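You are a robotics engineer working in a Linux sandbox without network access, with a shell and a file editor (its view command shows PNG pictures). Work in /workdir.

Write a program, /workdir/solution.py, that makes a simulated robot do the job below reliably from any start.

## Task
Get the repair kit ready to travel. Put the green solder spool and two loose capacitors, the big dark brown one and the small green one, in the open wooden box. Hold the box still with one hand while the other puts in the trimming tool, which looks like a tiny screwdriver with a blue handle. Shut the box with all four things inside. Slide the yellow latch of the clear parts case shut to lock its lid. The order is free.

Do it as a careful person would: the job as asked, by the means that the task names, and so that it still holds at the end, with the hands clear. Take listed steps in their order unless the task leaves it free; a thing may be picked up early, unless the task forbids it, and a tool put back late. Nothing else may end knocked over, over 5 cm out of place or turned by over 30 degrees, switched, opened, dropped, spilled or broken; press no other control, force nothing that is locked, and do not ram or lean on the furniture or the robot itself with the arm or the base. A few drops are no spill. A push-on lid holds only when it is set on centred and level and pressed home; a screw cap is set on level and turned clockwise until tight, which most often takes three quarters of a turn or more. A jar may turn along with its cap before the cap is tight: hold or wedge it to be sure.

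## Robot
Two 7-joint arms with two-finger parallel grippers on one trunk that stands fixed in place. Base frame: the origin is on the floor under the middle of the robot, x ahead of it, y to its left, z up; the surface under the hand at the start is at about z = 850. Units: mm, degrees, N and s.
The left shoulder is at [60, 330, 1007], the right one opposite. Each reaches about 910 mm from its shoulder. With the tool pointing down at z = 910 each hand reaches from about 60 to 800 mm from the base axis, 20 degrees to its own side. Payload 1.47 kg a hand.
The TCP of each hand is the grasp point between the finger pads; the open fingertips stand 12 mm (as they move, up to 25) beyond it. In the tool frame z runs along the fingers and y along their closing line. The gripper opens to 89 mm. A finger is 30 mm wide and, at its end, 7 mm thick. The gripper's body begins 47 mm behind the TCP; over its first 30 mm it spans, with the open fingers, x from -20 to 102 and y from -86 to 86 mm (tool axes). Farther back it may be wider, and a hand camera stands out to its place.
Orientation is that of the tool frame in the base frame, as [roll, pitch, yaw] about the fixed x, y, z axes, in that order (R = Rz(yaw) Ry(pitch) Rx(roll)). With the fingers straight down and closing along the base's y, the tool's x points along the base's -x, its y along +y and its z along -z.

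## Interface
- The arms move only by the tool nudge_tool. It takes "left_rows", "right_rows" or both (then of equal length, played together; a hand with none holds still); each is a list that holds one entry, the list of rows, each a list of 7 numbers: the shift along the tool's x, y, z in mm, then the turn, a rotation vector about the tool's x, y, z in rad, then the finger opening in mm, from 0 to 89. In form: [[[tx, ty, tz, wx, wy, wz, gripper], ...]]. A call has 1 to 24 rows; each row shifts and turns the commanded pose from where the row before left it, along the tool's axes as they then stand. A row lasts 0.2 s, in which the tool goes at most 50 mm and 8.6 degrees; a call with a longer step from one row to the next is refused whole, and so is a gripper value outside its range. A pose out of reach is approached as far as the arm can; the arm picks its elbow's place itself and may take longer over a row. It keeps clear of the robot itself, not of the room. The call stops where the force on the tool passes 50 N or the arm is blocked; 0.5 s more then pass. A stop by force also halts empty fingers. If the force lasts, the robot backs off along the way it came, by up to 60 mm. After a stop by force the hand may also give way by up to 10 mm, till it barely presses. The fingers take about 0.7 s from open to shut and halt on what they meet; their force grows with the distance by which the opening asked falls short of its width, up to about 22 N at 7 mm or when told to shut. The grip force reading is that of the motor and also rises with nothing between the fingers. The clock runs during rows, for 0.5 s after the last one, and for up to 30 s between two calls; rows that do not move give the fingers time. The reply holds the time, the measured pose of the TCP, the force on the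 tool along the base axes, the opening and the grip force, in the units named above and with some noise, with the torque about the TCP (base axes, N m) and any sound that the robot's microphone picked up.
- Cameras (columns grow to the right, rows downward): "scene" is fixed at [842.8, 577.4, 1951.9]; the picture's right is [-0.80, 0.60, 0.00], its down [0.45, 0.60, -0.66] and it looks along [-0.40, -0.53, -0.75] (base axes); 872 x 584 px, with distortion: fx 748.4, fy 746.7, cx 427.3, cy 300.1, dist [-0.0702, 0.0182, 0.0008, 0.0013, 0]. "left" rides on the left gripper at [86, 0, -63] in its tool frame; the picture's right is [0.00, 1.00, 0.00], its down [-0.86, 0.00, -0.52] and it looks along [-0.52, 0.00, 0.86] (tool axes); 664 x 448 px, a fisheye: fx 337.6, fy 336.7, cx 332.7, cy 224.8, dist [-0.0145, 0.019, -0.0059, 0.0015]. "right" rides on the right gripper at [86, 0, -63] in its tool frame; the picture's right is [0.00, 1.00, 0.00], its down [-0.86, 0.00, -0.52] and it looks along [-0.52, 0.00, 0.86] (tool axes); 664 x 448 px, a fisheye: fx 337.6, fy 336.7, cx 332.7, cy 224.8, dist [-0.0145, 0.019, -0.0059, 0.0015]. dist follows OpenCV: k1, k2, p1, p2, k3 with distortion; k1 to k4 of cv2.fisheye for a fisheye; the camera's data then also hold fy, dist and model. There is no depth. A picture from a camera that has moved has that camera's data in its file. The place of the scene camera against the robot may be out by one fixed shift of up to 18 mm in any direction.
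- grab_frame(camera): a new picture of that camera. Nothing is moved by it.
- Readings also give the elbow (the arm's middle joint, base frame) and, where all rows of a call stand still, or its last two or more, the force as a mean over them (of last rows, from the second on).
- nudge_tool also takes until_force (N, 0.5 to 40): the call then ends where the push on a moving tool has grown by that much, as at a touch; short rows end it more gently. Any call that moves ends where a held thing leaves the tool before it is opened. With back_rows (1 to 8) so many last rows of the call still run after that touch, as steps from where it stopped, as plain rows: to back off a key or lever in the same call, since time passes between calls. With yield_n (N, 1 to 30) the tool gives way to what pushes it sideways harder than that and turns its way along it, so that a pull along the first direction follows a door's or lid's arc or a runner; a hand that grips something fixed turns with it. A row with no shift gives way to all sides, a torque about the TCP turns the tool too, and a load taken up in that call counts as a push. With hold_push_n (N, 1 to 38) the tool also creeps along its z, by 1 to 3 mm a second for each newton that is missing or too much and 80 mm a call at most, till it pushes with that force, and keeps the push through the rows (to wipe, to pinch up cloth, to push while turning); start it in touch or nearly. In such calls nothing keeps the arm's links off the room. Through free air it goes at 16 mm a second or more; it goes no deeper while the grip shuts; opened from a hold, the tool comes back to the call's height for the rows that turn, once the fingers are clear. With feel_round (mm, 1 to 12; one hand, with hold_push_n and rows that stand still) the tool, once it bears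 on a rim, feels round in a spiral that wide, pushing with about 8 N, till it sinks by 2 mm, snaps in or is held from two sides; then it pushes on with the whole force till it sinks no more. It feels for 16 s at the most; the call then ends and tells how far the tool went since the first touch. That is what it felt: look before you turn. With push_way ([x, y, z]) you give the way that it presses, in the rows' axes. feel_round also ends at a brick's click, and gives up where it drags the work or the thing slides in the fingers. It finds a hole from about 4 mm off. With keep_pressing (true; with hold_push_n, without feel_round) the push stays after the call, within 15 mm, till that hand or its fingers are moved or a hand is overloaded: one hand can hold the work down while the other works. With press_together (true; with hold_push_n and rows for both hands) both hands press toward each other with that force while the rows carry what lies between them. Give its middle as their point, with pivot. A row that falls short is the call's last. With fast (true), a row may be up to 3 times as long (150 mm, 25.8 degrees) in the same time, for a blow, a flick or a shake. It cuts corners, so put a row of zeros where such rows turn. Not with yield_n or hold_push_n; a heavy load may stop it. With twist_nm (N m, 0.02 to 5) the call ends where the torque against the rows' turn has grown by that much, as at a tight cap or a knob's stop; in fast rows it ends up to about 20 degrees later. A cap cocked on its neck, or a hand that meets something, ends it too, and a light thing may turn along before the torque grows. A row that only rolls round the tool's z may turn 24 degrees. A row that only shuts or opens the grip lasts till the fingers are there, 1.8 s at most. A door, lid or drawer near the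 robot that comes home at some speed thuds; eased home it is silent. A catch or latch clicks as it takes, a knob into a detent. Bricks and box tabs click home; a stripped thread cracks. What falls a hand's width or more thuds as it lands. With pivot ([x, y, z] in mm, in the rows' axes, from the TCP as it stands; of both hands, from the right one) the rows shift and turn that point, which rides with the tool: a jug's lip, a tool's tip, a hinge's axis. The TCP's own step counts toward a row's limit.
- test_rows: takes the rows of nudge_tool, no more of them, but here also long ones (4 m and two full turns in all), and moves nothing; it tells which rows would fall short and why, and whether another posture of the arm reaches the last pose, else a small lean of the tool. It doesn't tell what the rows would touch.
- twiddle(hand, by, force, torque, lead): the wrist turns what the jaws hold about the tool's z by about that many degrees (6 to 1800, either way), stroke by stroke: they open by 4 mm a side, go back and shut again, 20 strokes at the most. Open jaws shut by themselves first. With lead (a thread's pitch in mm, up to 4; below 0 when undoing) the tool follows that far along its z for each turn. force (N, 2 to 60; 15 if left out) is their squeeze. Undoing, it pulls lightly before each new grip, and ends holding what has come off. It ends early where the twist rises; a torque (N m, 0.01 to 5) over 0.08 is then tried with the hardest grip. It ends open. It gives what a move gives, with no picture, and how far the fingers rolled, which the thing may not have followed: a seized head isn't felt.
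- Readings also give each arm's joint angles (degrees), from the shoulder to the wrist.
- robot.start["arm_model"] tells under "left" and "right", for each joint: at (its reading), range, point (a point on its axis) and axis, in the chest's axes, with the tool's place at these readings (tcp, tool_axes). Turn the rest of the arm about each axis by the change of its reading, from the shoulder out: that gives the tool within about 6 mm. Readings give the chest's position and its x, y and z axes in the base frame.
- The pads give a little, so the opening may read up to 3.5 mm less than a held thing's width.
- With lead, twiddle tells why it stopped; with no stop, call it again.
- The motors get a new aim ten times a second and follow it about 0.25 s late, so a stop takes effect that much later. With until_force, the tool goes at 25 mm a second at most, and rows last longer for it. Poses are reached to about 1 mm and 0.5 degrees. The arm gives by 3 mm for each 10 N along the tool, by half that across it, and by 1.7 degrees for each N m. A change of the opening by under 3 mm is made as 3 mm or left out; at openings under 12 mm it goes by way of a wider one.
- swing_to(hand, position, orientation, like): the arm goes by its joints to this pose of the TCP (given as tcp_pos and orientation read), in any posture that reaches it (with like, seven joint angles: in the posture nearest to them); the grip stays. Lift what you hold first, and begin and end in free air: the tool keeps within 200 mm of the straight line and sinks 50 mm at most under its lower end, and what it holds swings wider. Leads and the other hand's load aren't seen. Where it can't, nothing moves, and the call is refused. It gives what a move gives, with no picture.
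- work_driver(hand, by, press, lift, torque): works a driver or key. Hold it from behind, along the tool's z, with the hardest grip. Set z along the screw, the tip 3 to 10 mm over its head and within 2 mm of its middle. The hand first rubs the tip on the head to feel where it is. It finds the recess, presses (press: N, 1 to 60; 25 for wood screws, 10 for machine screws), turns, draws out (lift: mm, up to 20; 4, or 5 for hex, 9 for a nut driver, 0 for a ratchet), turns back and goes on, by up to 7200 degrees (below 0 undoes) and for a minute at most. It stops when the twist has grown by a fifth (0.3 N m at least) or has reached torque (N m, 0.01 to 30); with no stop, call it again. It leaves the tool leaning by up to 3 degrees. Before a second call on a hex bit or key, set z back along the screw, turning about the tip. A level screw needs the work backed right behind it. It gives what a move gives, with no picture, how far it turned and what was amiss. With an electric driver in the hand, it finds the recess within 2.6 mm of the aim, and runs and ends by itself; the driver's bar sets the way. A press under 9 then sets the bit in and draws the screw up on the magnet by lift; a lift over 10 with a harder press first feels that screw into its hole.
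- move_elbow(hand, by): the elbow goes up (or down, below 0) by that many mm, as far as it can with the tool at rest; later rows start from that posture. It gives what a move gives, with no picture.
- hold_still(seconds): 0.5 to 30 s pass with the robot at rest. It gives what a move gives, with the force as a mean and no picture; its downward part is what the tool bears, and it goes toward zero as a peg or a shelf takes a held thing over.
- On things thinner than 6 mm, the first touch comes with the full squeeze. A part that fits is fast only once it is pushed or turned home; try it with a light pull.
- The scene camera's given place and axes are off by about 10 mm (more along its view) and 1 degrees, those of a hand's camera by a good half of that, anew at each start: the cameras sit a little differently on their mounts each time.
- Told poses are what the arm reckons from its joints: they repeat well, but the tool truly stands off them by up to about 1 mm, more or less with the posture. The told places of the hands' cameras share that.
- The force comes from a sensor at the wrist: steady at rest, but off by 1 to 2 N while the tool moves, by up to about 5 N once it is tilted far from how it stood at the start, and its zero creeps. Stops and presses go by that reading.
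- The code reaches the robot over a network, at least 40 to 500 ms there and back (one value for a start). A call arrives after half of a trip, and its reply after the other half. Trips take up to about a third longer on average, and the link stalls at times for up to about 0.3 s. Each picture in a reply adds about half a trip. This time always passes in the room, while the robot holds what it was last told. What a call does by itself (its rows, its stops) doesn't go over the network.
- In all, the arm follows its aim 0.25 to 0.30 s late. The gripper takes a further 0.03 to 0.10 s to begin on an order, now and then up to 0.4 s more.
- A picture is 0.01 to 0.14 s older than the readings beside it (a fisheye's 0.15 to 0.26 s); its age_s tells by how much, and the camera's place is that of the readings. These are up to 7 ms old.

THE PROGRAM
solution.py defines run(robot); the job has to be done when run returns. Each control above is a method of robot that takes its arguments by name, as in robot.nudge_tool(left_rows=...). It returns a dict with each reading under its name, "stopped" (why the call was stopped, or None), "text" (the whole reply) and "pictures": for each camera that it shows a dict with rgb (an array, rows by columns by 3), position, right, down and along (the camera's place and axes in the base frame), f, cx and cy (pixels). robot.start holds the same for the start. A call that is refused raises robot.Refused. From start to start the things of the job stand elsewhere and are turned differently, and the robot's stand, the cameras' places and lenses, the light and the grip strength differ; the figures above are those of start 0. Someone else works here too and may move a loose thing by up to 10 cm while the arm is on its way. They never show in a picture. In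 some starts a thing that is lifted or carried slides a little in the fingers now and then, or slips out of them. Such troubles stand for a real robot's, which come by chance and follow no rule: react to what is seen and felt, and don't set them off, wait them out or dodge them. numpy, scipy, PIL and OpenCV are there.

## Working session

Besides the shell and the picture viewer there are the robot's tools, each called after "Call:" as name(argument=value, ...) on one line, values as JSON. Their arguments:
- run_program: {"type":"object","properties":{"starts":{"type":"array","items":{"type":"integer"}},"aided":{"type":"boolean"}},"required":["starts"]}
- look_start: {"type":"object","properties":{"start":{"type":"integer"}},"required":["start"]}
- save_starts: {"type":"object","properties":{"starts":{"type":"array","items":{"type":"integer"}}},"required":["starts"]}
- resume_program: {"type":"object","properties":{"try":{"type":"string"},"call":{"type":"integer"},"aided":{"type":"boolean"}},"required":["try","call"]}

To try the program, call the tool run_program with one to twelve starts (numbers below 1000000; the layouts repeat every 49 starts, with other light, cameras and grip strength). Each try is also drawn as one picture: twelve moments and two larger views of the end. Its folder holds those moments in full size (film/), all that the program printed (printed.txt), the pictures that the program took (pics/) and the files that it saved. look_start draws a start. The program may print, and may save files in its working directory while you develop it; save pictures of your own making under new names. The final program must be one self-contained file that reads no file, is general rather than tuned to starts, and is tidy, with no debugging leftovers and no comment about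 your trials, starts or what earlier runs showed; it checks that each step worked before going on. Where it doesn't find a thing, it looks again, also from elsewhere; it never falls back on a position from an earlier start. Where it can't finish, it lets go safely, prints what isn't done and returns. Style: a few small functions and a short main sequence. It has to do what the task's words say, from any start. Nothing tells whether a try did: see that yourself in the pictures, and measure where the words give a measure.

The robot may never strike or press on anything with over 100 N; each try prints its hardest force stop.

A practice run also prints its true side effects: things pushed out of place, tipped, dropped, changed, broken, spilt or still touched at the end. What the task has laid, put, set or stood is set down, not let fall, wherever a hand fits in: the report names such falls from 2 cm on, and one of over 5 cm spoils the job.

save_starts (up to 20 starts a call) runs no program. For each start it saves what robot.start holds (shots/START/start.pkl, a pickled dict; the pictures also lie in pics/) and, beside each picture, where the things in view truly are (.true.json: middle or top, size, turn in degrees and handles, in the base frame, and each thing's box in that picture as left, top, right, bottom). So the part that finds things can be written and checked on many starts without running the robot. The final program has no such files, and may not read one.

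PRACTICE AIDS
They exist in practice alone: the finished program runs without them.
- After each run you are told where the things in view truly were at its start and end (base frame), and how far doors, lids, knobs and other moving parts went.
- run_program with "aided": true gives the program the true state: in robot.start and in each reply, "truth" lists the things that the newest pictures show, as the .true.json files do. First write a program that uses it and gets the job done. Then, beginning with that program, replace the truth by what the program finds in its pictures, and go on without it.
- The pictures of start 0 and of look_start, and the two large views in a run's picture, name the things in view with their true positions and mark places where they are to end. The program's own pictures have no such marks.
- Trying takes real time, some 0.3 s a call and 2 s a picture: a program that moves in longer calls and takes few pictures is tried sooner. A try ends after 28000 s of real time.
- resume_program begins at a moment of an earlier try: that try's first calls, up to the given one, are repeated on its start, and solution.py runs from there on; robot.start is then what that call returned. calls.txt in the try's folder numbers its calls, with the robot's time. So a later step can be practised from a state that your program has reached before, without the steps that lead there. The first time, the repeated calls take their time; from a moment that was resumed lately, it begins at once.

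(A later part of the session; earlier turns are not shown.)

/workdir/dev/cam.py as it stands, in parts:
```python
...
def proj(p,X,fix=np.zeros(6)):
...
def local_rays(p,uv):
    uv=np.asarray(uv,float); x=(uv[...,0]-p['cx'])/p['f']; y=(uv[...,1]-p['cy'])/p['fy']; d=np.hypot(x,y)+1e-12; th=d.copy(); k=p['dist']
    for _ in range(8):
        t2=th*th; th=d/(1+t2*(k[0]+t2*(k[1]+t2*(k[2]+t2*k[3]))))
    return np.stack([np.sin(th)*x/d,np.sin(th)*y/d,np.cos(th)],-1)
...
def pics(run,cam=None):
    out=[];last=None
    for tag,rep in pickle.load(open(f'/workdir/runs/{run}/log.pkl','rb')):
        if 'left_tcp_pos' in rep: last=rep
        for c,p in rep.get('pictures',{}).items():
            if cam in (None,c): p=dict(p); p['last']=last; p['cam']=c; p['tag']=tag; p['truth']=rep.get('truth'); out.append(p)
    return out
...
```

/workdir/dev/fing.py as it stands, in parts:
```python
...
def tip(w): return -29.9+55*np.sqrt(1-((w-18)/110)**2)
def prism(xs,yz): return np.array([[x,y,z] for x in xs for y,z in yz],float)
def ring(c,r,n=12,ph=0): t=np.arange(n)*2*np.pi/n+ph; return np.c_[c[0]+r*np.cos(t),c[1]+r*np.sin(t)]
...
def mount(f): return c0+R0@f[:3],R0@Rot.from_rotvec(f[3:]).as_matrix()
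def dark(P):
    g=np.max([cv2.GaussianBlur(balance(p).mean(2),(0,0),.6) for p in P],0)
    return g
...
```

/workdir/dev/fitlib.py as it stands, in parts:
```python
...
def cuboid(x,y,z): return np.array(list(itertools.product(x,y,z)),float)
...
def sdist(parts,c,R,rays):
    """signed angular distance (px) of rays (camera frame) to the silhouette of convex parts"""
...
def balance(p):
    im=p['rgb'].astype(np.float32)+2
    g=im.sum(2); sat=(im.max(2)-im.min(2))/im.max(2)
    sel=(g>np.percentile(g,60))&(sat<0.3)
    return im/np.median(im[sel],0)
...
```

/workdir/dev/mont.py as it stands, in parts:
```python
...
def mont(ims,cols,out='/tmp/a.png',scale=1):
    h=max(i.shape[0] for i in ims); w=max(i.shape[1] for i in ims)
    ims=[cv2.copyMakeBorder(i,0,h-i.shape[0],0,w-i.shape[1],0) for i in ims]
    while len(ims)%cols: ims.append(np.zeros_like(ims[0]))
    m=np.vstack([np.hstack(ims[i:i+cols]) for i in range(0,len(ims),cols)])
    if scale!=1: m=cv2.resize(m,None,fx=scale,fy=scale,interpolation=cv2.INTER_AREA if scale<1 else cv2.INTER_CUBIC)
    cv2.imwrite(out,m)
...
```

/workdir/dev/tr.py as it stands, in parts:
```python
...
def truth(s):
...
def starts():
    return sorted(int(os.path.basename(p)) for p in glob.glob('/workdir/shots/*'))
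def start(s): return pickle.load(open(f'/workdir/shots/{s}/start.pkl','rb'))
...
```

View /tmp/a.png

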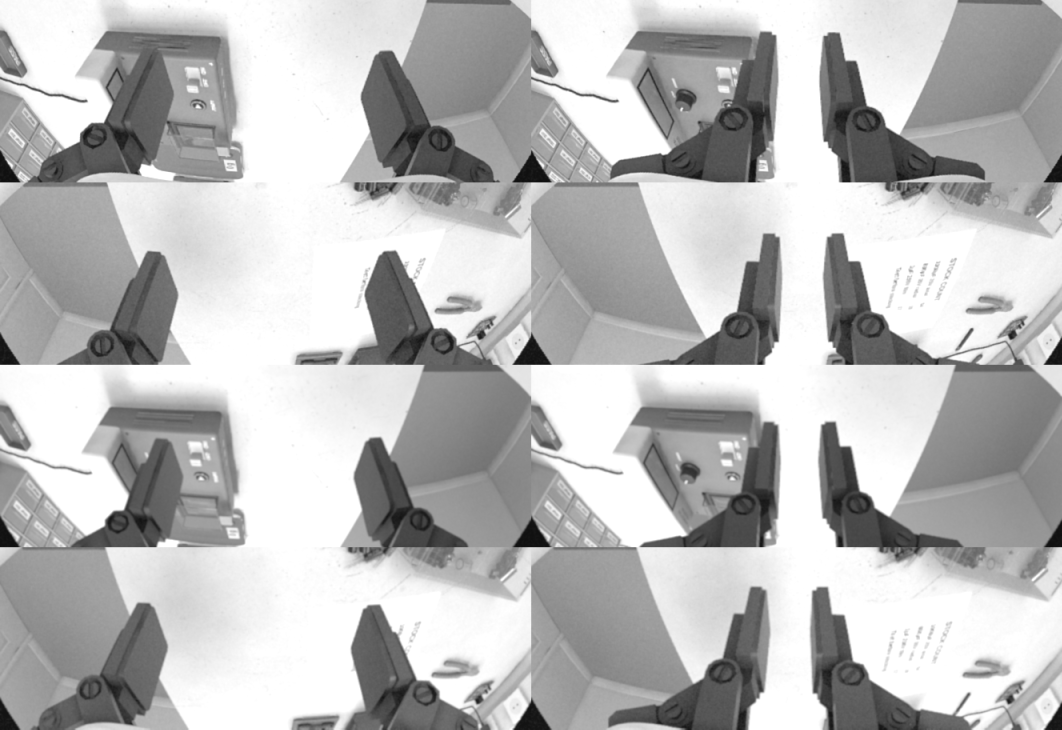

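```bash
cd /workdir/dev; cat > fing2.py <<'E'
from gt import *
X=pickle.load(open('gt.pkl','rb'))[8:].reshape(8,10)
def fedge(g):
    g=cv2.resize(g,None,fx=3,fy=3,interpolation=cv2.INTER_CUBIC); k=np.ones((19,19),np.uint8)
    hi,lo=cv2.dilate(g,k),cv2.erode(g,k)
    m=(g<np.where(hi-lo>.25,(hi+lo)/2,.4)).astype(np.uint8)
    e=(m>cv2.erode(m,np.ones((3,3),np.uint8)))&(hi-lo>.3)&(lo<.3)
    v,u=np.nonzero(e); c=(np.c_[u,v]+.5)/3-.5
    return c[(c[:,1]>200)&(c[:,1]<444)&(abs(c[:,0]-332)<275)][::7]
def fparts(d,w=88.8):
    pw,pl,ch,rt,hw,hl,hc,ht,bw,bt,b0,kw,ky,kz,kr,dy,dz,qy,qz,ow,oy,oz,orr=d
    oc=lambda ys,pw,z0,z1,ch:np.array([[s*x,y,z] for s in(-1,1) for y in ys for x,z in[(pw-ch,z0),(pw,z0-ch),(pw,z1+ch),(pw-ch,z1)]])
    pad=oc((dy,rt),pw,-1,-pl,ch); hold=oc((rt,ht),hw,0,-hl,hc)
    back=cuboid([-bw,bw],[5,bt],[-45,-b0])
    kn=prism([-kw,kw],np.vstack([ring((ky,-kz),kr),ring((qy-w/2,qz-tip(w)),kr)]))
    ol=prism([-ow,ow],np.vstack([ring((ky,-kz),5),ring((oy,-oz),orr)]))
    return [(v+[0,w/2,tip(w)+dz])*[1,s,1] for v in(pad,hold,back,kn,ol) for s in(1,-1)]
D=[]
for (s,h,pose,B,Fg),x in zip(sets,X):
    P=[p for p in pics(f'009_start{s}',h) if p['tag']!='fing']; g=dark(P); c=fedge(g); D.append((P[0],g,c,local_rays(P[0],c),x[:6]))
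d0=np.array([15,39,2,2,16,40,2,6.5,9,13,11,14,11,46,5.5,0,-1,20,-76,6,26,61,6])
if __name__=='__main__':
  keep=[abs(sdist(fparts(d0),*mount(f*S),r))<8 for p,g,c,r,f in D]
  def res(y):
    d=y[:23]; return np.concatenate([sdist(fparts(d),*mount((f+y[23+6*i:29+6*i])*S),r[k]) for i,((p,g,c,r,f),k) in enumerate(zip(D,keep))]+[(d-d0)*.3,y[23:]*np.tile([1,1,1,4,4,4],8)*.7])
  y=np.r_[d0,np.zeros(48)]
  for fs in(3,1,.5): o=least_squares(res,y,loss='cauchy',f_scale=fs,max_nfev=8); y=o.x
  print(y[:23],np.median(abs(o.fun))); print(y[23:].reshape(8,6)); pickle.dump(y,open('fy.pkl','wb'))
  ims=[]
  for i,(p,g,c,r,f) in enumerate(D):
    x=np.zeros(7)
    for fs in(20,6,2,.5): x=least_squares(lambda x:np.r_[sdist(fparts(y[:23]),*mount(x[:6]*S),r)-x[6],x/[7,7,7,1,1,1,.3]*.3],x,loss='cauchy',f_scale=fs).x
    print(x[:6]-f,x[6])
    e=sdist(fparts(y[:23]),*mount(x[:6]*S),r)-x[6]
    im=cv2.resize(cv2.cvtColor((np.clip(g,0,1)**.6*255).astype(np.uint8),cv2.COLOR_GRAY2BGR),None,fx=2,fy=2,interpolation=cv2.INTER_CUBIC)
    for (u,v),q in zip(c,e): cv2.circle(im,(int(2*u+1),int(2*v+1)),1,(0,255,0) if abs(q)<.5 else (0,0,255) if q>0 else (255,0,0),-1)
    ims.append(im[440:])
  mont([ims[0],ims[2],ims[7]],1,scale=.8)
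E
time python3 fing2.py
```

```text
[ 14.59  38.14   1.73   2.22  15.72  40.57   1.96   7.23   8.1   13.88  11.58  13.28  11.22  45.66   5.96   0.33  -0.95  20.74 -76.56   9.07  27.11  59.96   3.92] 0.1518065730758666
[[ 0.91 -0.64 -0.09 -0.15 -0.49  0.82]
 [ 0.31  0.73  0.18  0.53 -0.2   0.01]
 [ 0.38  2.04 -0.1   0.8  -0.    0.15]
 [-0.82  0.01  1.2   0.23  0.4  -0.43]
 [ 0.13  0.46  0.34  0.42 -0.1   0.26]
 [ 0.22 -0.14 -0.81  0.13 -0.07 -0.06]
 [ 0.03  0.38 -0.07  0.25  0.04  0.03]
 [-0.72 -1.63  0.12  0.08  0.17  0.07]]
[ 1.04 -0.69 -0.07 -0.17 -0.57  0.87] 0.11143156810137769
[ 0.41  0.7   0.19  0.57 -0.26  0.05] 0.13813594277241248
[-68.91  18.47  41.19 -29.91  42.89 -48.64] -8.736602873579313
[-0.97  0.03  1.19  0.26  0.5  -0.49] 0.005159568746782051
[ 0.31  0.54  0.3   0.46 -0.22  0.32] -0.10009746862557836
[ 0.27 -0.08 -0.85  0.21 -0.11 -0.05] 0.02325885303830754
[-56.15  24.63  -3.92   0.6   24.84 -42.09] -3.2078637127591154
[-0.85 -1.57  0.08  0.11  0.26  0.04] -0.07522592488878332
real	0m45.573s
user	0m47.081s
sys	0m0.755s
```

View /tmp/a.png

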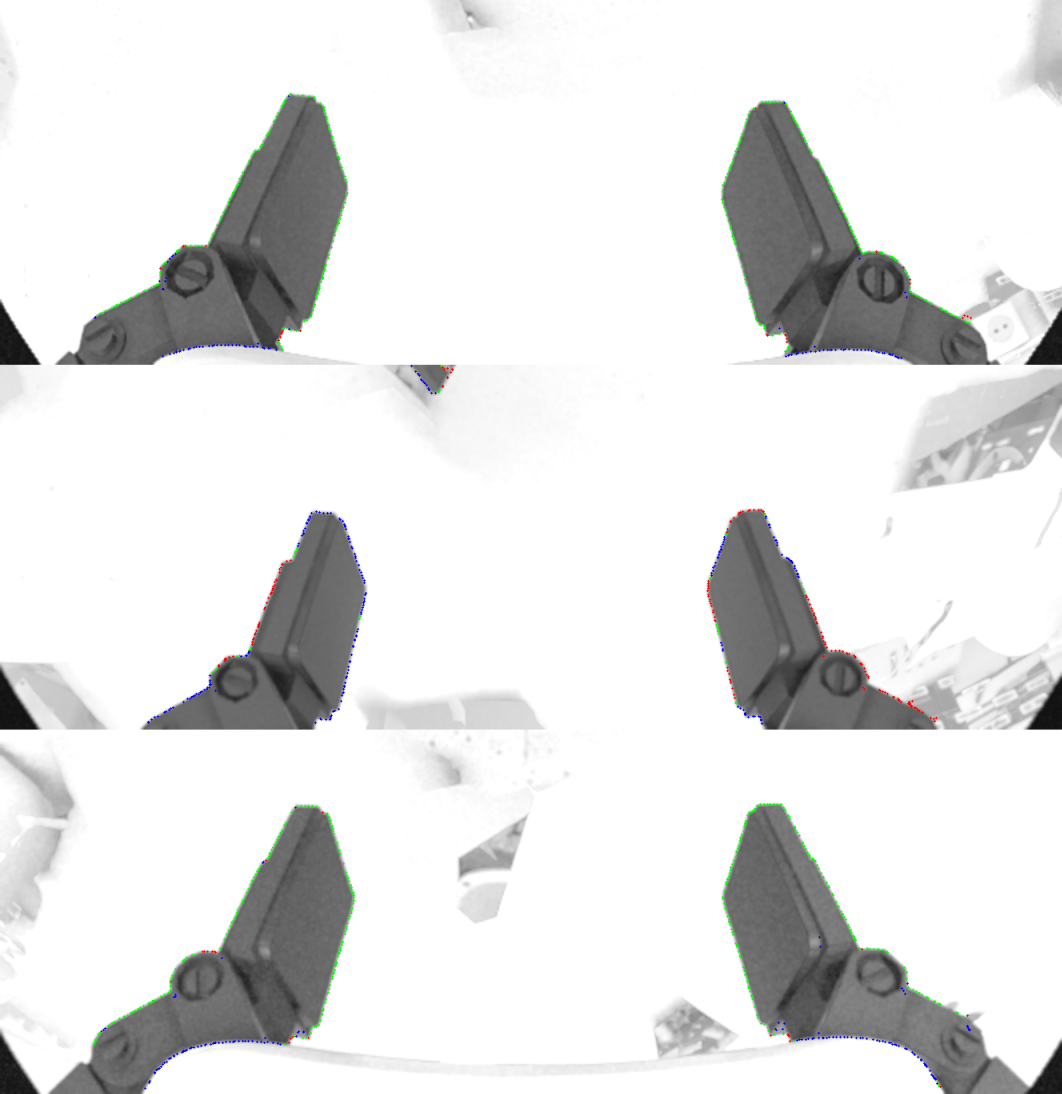

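```bash
cd /workdir
cd dev; cat > col.py <<'E'
from fitlib import *; from tr import *; from mont import mont
names={'spool':'solder spool','big':'4700 microfarad radial capacitor','small':'470 microfarad 50 volt radial capacitor','tool':'trimming tool','core':'empty label core','latch':'case latch','film':'film capacitor','680':'680 microfarad radial capacitor'}
rows={k:[] for k in names}
for s in starts():
    p=start(s)['pictures']['right']; b=balance(p); T=truth(s)
    for k,n in names.items():
        if n not in T: continue
        u,v=proj(p,T[n]['centre']).astype(int)
        if 32<u<630 and 32<v<300 and len(rows[k])<16:
            c=b[v-32:v+32,u-32:u+32]; rows[k].append(cv2.resize((np.clip(c*.8,0,1)**.8*255).astype(np.uint8)[...,::-1],(96,96),interpolation=cv2.INTER_CUBIC))
ims=[]
for k in names: ims+=rows[k]+[np.zeros((96,96,3),np.uint8)]*(16-len(rows[k]))
mont(ims,16)
E
python3 col.py
```

```text
(no output)
```

View /tmp/a.png

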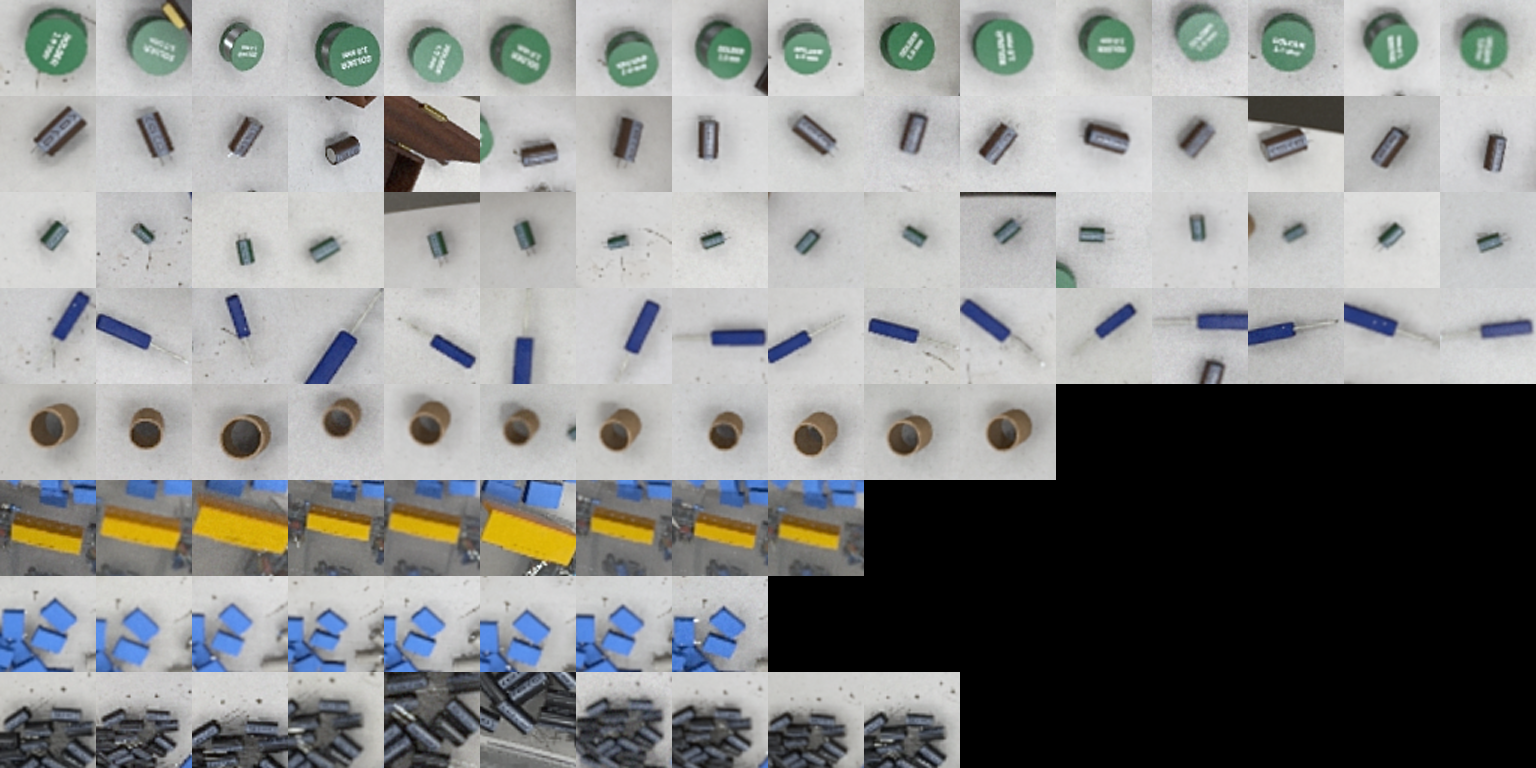

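```bash
cd /workdir; ls; ls dev; wc -l dev/*.py; ls runs
```

```text
dev
pics
runs
shots
solution.py
start0
base.py
boxfit.py
cam.py
col.py
fing.py
fing2.py
fitlib.py
fix0.pkl
fy.pkl
gt.pkl
gt.py
head.py
kin.py
mont.py
tab.py
tr.py
   88 dev/base.py
   30 dev/boxfit.py
   56 dev/cam.py
   13 dev/col.py
   34 dev/fing.py
   38 dev/fing2.py
   37 dev/fitlib.py
   33 dev/gt.py
   45 dev/head.py
   34 dev/kin.py
   13 dev/mont.py
    5 dev/tab.py
   20 dev/tr.py
  446 total
003_start1
004_start0
006_start0
007_start0
008_start0
009_start16
009_start5
009_start6
009_start7
```

```bash
cd /workdir/dev; cat tr.py cam.py kin.py base.py
```

```text
import json,glob,pickle,os
def truth(s):
    T={}
    for c in ['scene','right','left']:
        p=f'/workdir/shots/{s}/pics/000_{c}.true.json'
        if not os.path.exists(p): continue
        for t in json.load(open(p))['things']:
            k=t['name']+('_top' if 'top' in t else '')
            T.setdefault(k,t)
    return T
def starts():
    return sorted(int(os.path.basename(p)) for p in glob.glob('/workdir/shots/*'))
def start(s): return pickle.load(open(f'/workdir/shots/{s}/start.pkl','rb'))
if __name__=='__main__':
  for s in starts():
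    T=truth(s); d=start(s)
    print('---',s,d['left_tcp_pos'],d['right_tcp_pos'],d['chest position'],d['pictures']['scene']['position'], d['arm_model']['left']['point'][0])
    for k,t in T.items():
        if 'film' in k or '1000' in k or '680' in k: continue
        print('   ',k,{a:b for a,b in t.items() if a not in('name','box','moves')})
import numpy as np, cv2, pickle
from scipy.spatial.transform import Rotation as Rot
from scipy.optimize import least_squares
def frame(p,fix=np.zeros(6)):
    R=np.array([p['right'],p['down'],p['along']]).T
    u,_,vt=np.linalg.svd(R); R=u@vt
    return p['position']+R@fix[:3], R@Rot.from_rotvec(fix[3:]).as_matrix()
def proj(p,X,fix=np.zeros(6)):
    c,R=frame(p,fix); Y=(np.asarray(X,float)-c)@R
    r=np.hypot(Y[...,0],Y[...,1])+1e-9; k=p['dist']
    if p['model']=='fisheye':
        th=np.arctan2(r,Y[...,2]); t2=th*th
        d=th*(1+t2*(k[0]+t2*(k[1]+t2*(k[2]+t2*k[3]))))/r
        return np.stack([p['cx']+p['f']*d*Y[...,0],p['cy']+p['fy']*d*Y[...,1]],-1)
    x,y=Y[...,0]/Y[...,2],Y[...,1]/Y[...,2]; r2=x*x+y*y; g=1+r2*(k[0]+r2*(k[1]+r2*k[4]))
    return np.stack([p['cx']+p['f']*(x*g+2*k[2]*x*y+k[3]*(r2+2*x*x)),p['cy']+p['fy']*(y*g+k[2]*(r2+2*y*y)+2*k[3]*x*y)],-1)
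def local_rays(p,uv):
    uv=np.asarray(uv,float); x=(uv[...,0]-p['cx'])/p['f']; y=(uv[...,1]-p['cy'])/p['fy']; d=np.hypot(x,y)+1e-12; th=d.copy(); k=p['dist']
    for _ in range(8):
        t2=th*th; th=d/(1+t2*(k[0]+t2*(k[1]+t2*(k[2]+t2*k[3]))))
    return np.stack([np.sin(th)*x/d,np.sin(th)*y/d,np.cos(th)],-1)
def onplane(p,uv,z,fix=np.zeros(6)):
    c,R=frame(p,fix); d=local_rays(p,uv)@R.T
    return c+d*((z-c[2])/d[...,2])[...,None]
def pics(run,cam=None):
    out=[];last=None
    for tag,rep in pickle.load(open(f'/workdir/runs/{run}/log.pkl','rb')):
        if 'left_tcp_pos' in rep: last=rep
        for c,p in rep.get('pictures',{}).items():
            if cam in (None,c): p=dict(p); p['last']=last; p['cam']=c; p['tag']=tag; p['truth']=rep.get('truth'); out.append(p)
    return out
def feats(p):
    g=cv2.cvtColor(p['rgb'],cv2.COLOR_RGB2GRAY)
    m=np.full(g.shape,255,np.uint8); m[250:,:]=0
    m[250:330,:130]=255; m[250:330,540:]=255
    k,d=cv2.SIFT_create(contrastThreshold=0.01,enable_precise_upscale=True).detectAndCompute(g,m)
    return np.array([a.pt for a in k]),d
def calib(P,verbose=False):
    F=[feats(p) for p in P]; M=[]
    for i in range(len(P)):
        for j in range(i):
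            m=[(a.queryIdx,a.trainIdx) for a,b in cv2.BFMatcher().knnMatch(F[i][1],F[j][1],k=2) if a.distance<0.75*b.distance]
            if len(m)<5: continue
            m=np.array(m); a,b=F[i][0][m[:,0]],F[j][0][m[:,1]]
            ok=np.linalg.norm(onplane(P[i],a,860)-onplane(P[j],b,860),axis=1)<45
            if ok.sum()>4: M.append((i,j,local_rays(P[i],a[ok]),local_rays(P[j],b[ok])))
    def res(x):
        C=[frame(p,x*[1,1,1,.01,.01,.01]) for p in P]; r=[]
        for i,j,a,b in M:
            u,v=a@C[i][1].T,b@C[j][1].T; n=np.cross(u,v); t=C[j][0]-C[i][0]
            r.append(n@t/np.sqrt((np.cross(t,u)**2).sum(1)+(np.cross(t,v)**2).sum(1))*337)
        return np.concatenate(r+[x/[6,6,6,1,1,1]])
    x=np.zeros(6)
    for fs in (3,1,.5): x=least_squares(res,x,loss='cauchy',f_scale=fs).x
    if verbose: r=res(x); print('n',len(r),'inl',(abs(r)<1).sum(),'med',np.median(abs(r)),x)
    return x*[1,1,1,.01,.01,.01]
import numpy as np
from scipy.spatial.transform import Rotation as Rot
class Arm:
    def __init__(s,start,h):
        m=start['arm_model'][h]; o=np.array(start['chest position'])
        s.at=np.radians(m['at']); s.lo,s.hi=np.radians(m['range']).T
        s.point=np.array(m['point'])+o; s.axis=np.array(m['axis'],float); s.axis/=np.linalg.norm(s.axis,axis=1)[:,None]
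        s.tcp=np.array(m['tcp'])+o; s.R=Rot.from_matrix(np.array(m['tool_axes']).T).as_matrix()
    def fk(s,q):
        q=np.atleast_2d(q); n=len(q); R=np.tile(np.eye(3),(n,1,1)); t=np.zeros((n,3)); P=[];A=[]
        for j in range(7):
            P.append(R@s.point[j]+t); A.append(R@s.axis[j])
            T=Rot.from_rotvec((q[:,j]-s.at[j])[:,None]*s.axis[j]).as_matrix()
            R=R@T; t=P[-1]-R@s.point[j]
        return R@s.tcp+t,R@s.R,np.stack(P,1),np.stack(A,1)
    def ik(s,p,R,q=None,its=40):
        p=np.atleast_2d(p).astype(float); R=R.reshape(-1,3,3); n=len(p)
        side=-np.sign(s.point[0,1])
        if q is None:
            w=p-247*R[:,:,2]-s.point[0]; az=np.arctan2(w[:,1],w[:,0])
            spin=np.arctan2(R[:,1,0],R[:,0,0])
            q=np.tile(np.radians([0,0,0,105,0,75,0.]),(n,1)); q[:,0]=side*az
            q[:,6]=np.clip((side*(az-spin)+np.pi)%(2*np.pi)-np.pi,-2.9,2.9)
        q=np.array(np.broadcast_to(q,(n,7)),float)
        for i in range(its):
            t,T,P,A=s.fk(q)
            e=np.hstack([(p-t)/300,Rot.from_matrix(R@T.transpose(0,2,1)).as_rotvec()])
            J=np.concatenate([np.cross(A,t[:,None]-P)/300,A],2).transpose(0,2,1)
            Ji=J.transpose(0,2,1)@np.linalg.inv(J@J.transpose(0,2,1)+1e-3*np.eye(6))
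            pull=np.clip(q,s.lo+.25,s.hi-.25)-q; pull[:,2]-=0.15*q[:,2]
            if i>its-8: pull*=0
            dq=pull+(Ji@(e-(J@pull[...,None])[...,0])[...,None])[...,0]
            q=np.clip(q+dq/np.maximum(1,np.abs(dq).max(1,keepdims=True)/.4),s.lo+.05,s.hi-.05)
        return q,np.abs(e).max(1)<0.004
import numpy as np, time, pickle
from scipy.spatial.transform import Rotation as Rot
class Bot:
    def __init__(s, robot):
        s.r=robot; s.last=robot.start; s.w={h:robot.start[h+'_width'] for h in('left','right')}; s.log=[]
    def pose(s,h):
        return np.array(s.last[h+'_tcp_pos'],float), Rot.from_euler('xyz',s.last[h+'_orientation'],degrees=True).as_matrix()
    def note(s,rep,tag,h=None):
        if 'left_tcp_pos' in rep: s.last=rep
        s.log.append((tag,rep))
        if h: print(tag,h,'t',rep.get('time_s'),rep.get(h+'_tcp_pos'),rep.get(h+'_orientation'),'F',rep.get(h+'_contact_force'),'w',rep.get(h+'_width'),rep.get(h+'_gripper_force'),'q',rep.get(h+'_joint angles'),rep.get('stopped'),list(rep.get('pictures',{})), [ (k,v) for k,v in rep.items() if 'sound' in k or 'hear' in k])
        return rep
    def rows(s,h,way,w=None,step=45,turn=8):
        p,R=s.pose(h); rows=[]
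        if w is not None: s.w[h]=w
        for q,Q in way:
            q=np.array(q,float)
            rv=Rot.from_matrix(R.T@Q).as_rotvec()
            n=int(max(1,np.ceil(np.linalg.norm(q-p)/step),np.ceil(np.degrees(np.linalg.norm(rv))/turn)))
            for i in range(n):
                rows.append([*map(float,R.T@(q-p)/n),*map(float,rv/n),float(s.w[h])]); R=R@Rot.from_rotvec(rv/n).as_matrix()
            p=q
        return rows
    def go(s,h,p,R=None,w=None,step=45,turn=8,tag='go',**k):
        return s.path(h,[(p,s.pose(h)[1] if R is None else R)],w,step,turn,tag,**k)
    def path(s,h,way,w=None,step=45,turn=8,tag='go',**k):
        rows=s.rows(h,way,w,step,turn)
        for i in range(0,len(rows),24):
            t=time.time()
            rep=s.note(s.r.nudge_tool(**{h+'_rows':[rows[i:i+24]]},**k),tag,h)
            if rep['stopped']: break
        return rep
    def grip(s,h,w):
        s.w[h]=w
        return s.note(s.r.nudge_tool(**{h+'_rows':[[[0,0,0,0,0,0,w]]]}),'grip',h)
    def look(s,c,tag='look'):
        return s.note(s.r.grab_frame(camera=c),tag)
    def save(s): pickle.dump(s.log,open('log.pkl','wb'))
def down(yaw,tilt=0,roll=0):
    """yaw: heading of the way the camera looks (tool -x)."""
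    return (Rot.from_euler('z',yaw,degrees=True)*Rot.from_euler('y',180,degrees=True)*Rot.from_euler('y',tilt,degrees=True)*Rot.from_euler('x',roll,degrees=True)).as_matrix()
def things(rep):
    T={}
    for t in rep.get('truth',[]): T.setdefault(t['name']+('_top' if 'top' in t else ''),t)
    return T
import numpy as np
from scipy.spatial.transform import Rotation as Rot
class Arm:
    def __init__(s,start,h):
        m=start['arm_model'][h]; o=np.array(start['chest position'])
        s.at=np.radians(m['at']); s.lo,s.hi=np.radians(m['range']).T
        s.point=np.array(m['point'])+o; s.axis=np.array(m['axis'],float); s.axis/=np.linalg.norm(s.axis,axis=1)[:,None]
        s.tcp=np.array(m['tcp'])+o; s.R=Rot.from_matrix(np.array(m['tool_axes']).T).as_matrix()
    def fk(s,q):
        q=np.atleast_2d(q); n=len(q); R=np.tile(np.eye(3),(n,1,1)); t=np.zeros((n,3)); P=[];A=[]
        for j in range(7):
            P.append(R@s.point[j]+t); A.append(R@s.axis[j])
            T=Rot.from_rotvec((q[:,j]-s.at[j])[:,None]*s.axis[j]).as_matrix()
            R=R@T; t=P[-1]-R@s.point[j]
        return R@s.tcp+t,R@s.R,np.stack(P,1),np.stack(A,1)
    def ik(s,p,R,q=None,its=40):
        p=np.atleast_2d(p).astype(float); R=R.reshape(-1,3,3); n=len(p)
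        side=-np.sign(s.point[0,1])
        if q is None:
            w=p-247*R[:,:,2]-s.point[0]; az=np.arctan2(w[:,1],w[:,0])
            spin=np.arctan2(R[:,1,0],R[:,0,0])
            q=np.tile(np.radians([0,0,0,105,0,75,0.]),(n,1)); q[:,0]=side*az
            q[:,6]=np.clip((side*(az-spin)+np.pi)%(2*np.pi)-np.pi,-2.9,2.9)
        q=np.array(np.broadcast_to(q,(n,7)),float)
        for i in range(its):
            t,T,P,A=s.fk(q)
            e=np.hstack([(p-t)/300,Rot.from_matrix(R@T.transpose(0,2,1)).as_rotvec()])
            J=np.concatenate([np.cross(A,t[:,None]-P)/300,A],2).transpose(0,2,1)
            Ji=J.transpose(0,2,1)@np.linalg.inv(J@J.transpose(0,2,1)+1e-3*np.eye(6))
            pull=np.clip(q,s.lo+.25,s.hi-.25)-q; pull[:,2]-=0.15*q[:,2]
            if i>its-8: pull*=0
            dq=pull+(Ji@(e-(J@pull[...,None])[...,0])[...,None])[...,0]
            q=np.clip(q+dq/np.maximum(1,np.abs(dq).max(1,keepdims=True)/.4),s.lo+.05,s.hi-.05)
        return q,np.abs(e).max(1)<0.004
def swing(b,h,p,R,tag='swing'):
    q,ok=Arm(b.r.start,h).ik(p,R)
    try:
        return b.note(b.r.swing_to(hand=h,position=[float(v) for v in p],orientation=Rot.from_matrix(R).as_euler('xyz',degrees=True).tolist(),like=np.degrees(q[0]).tolist()),tag+str(np.degrees(q[0]).round())+str(ok),h)
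    except b.r.Refused as e: print('refused',e)
def st(rep,h):
    T=things(rep); g=lambda k,f:T.get(k,{}).get(f)
    print('   >>',rep[h+'_tcp_pos'],'F',rep[h+'_contact_force'],rep['stopped'],'lid',g('wooden box lid','now'),'box',g('wooden box','centre'),g('wooden box','yaw'),'latch',g('case latch','now'),g('case latch','centre'),[l for l in rep['text'].split('\n') if not l.startswith(('left','right','chest','time'))])
def tip(w): return -29.9+55*np.sqrt(1-((w-18)/110)**2)
```

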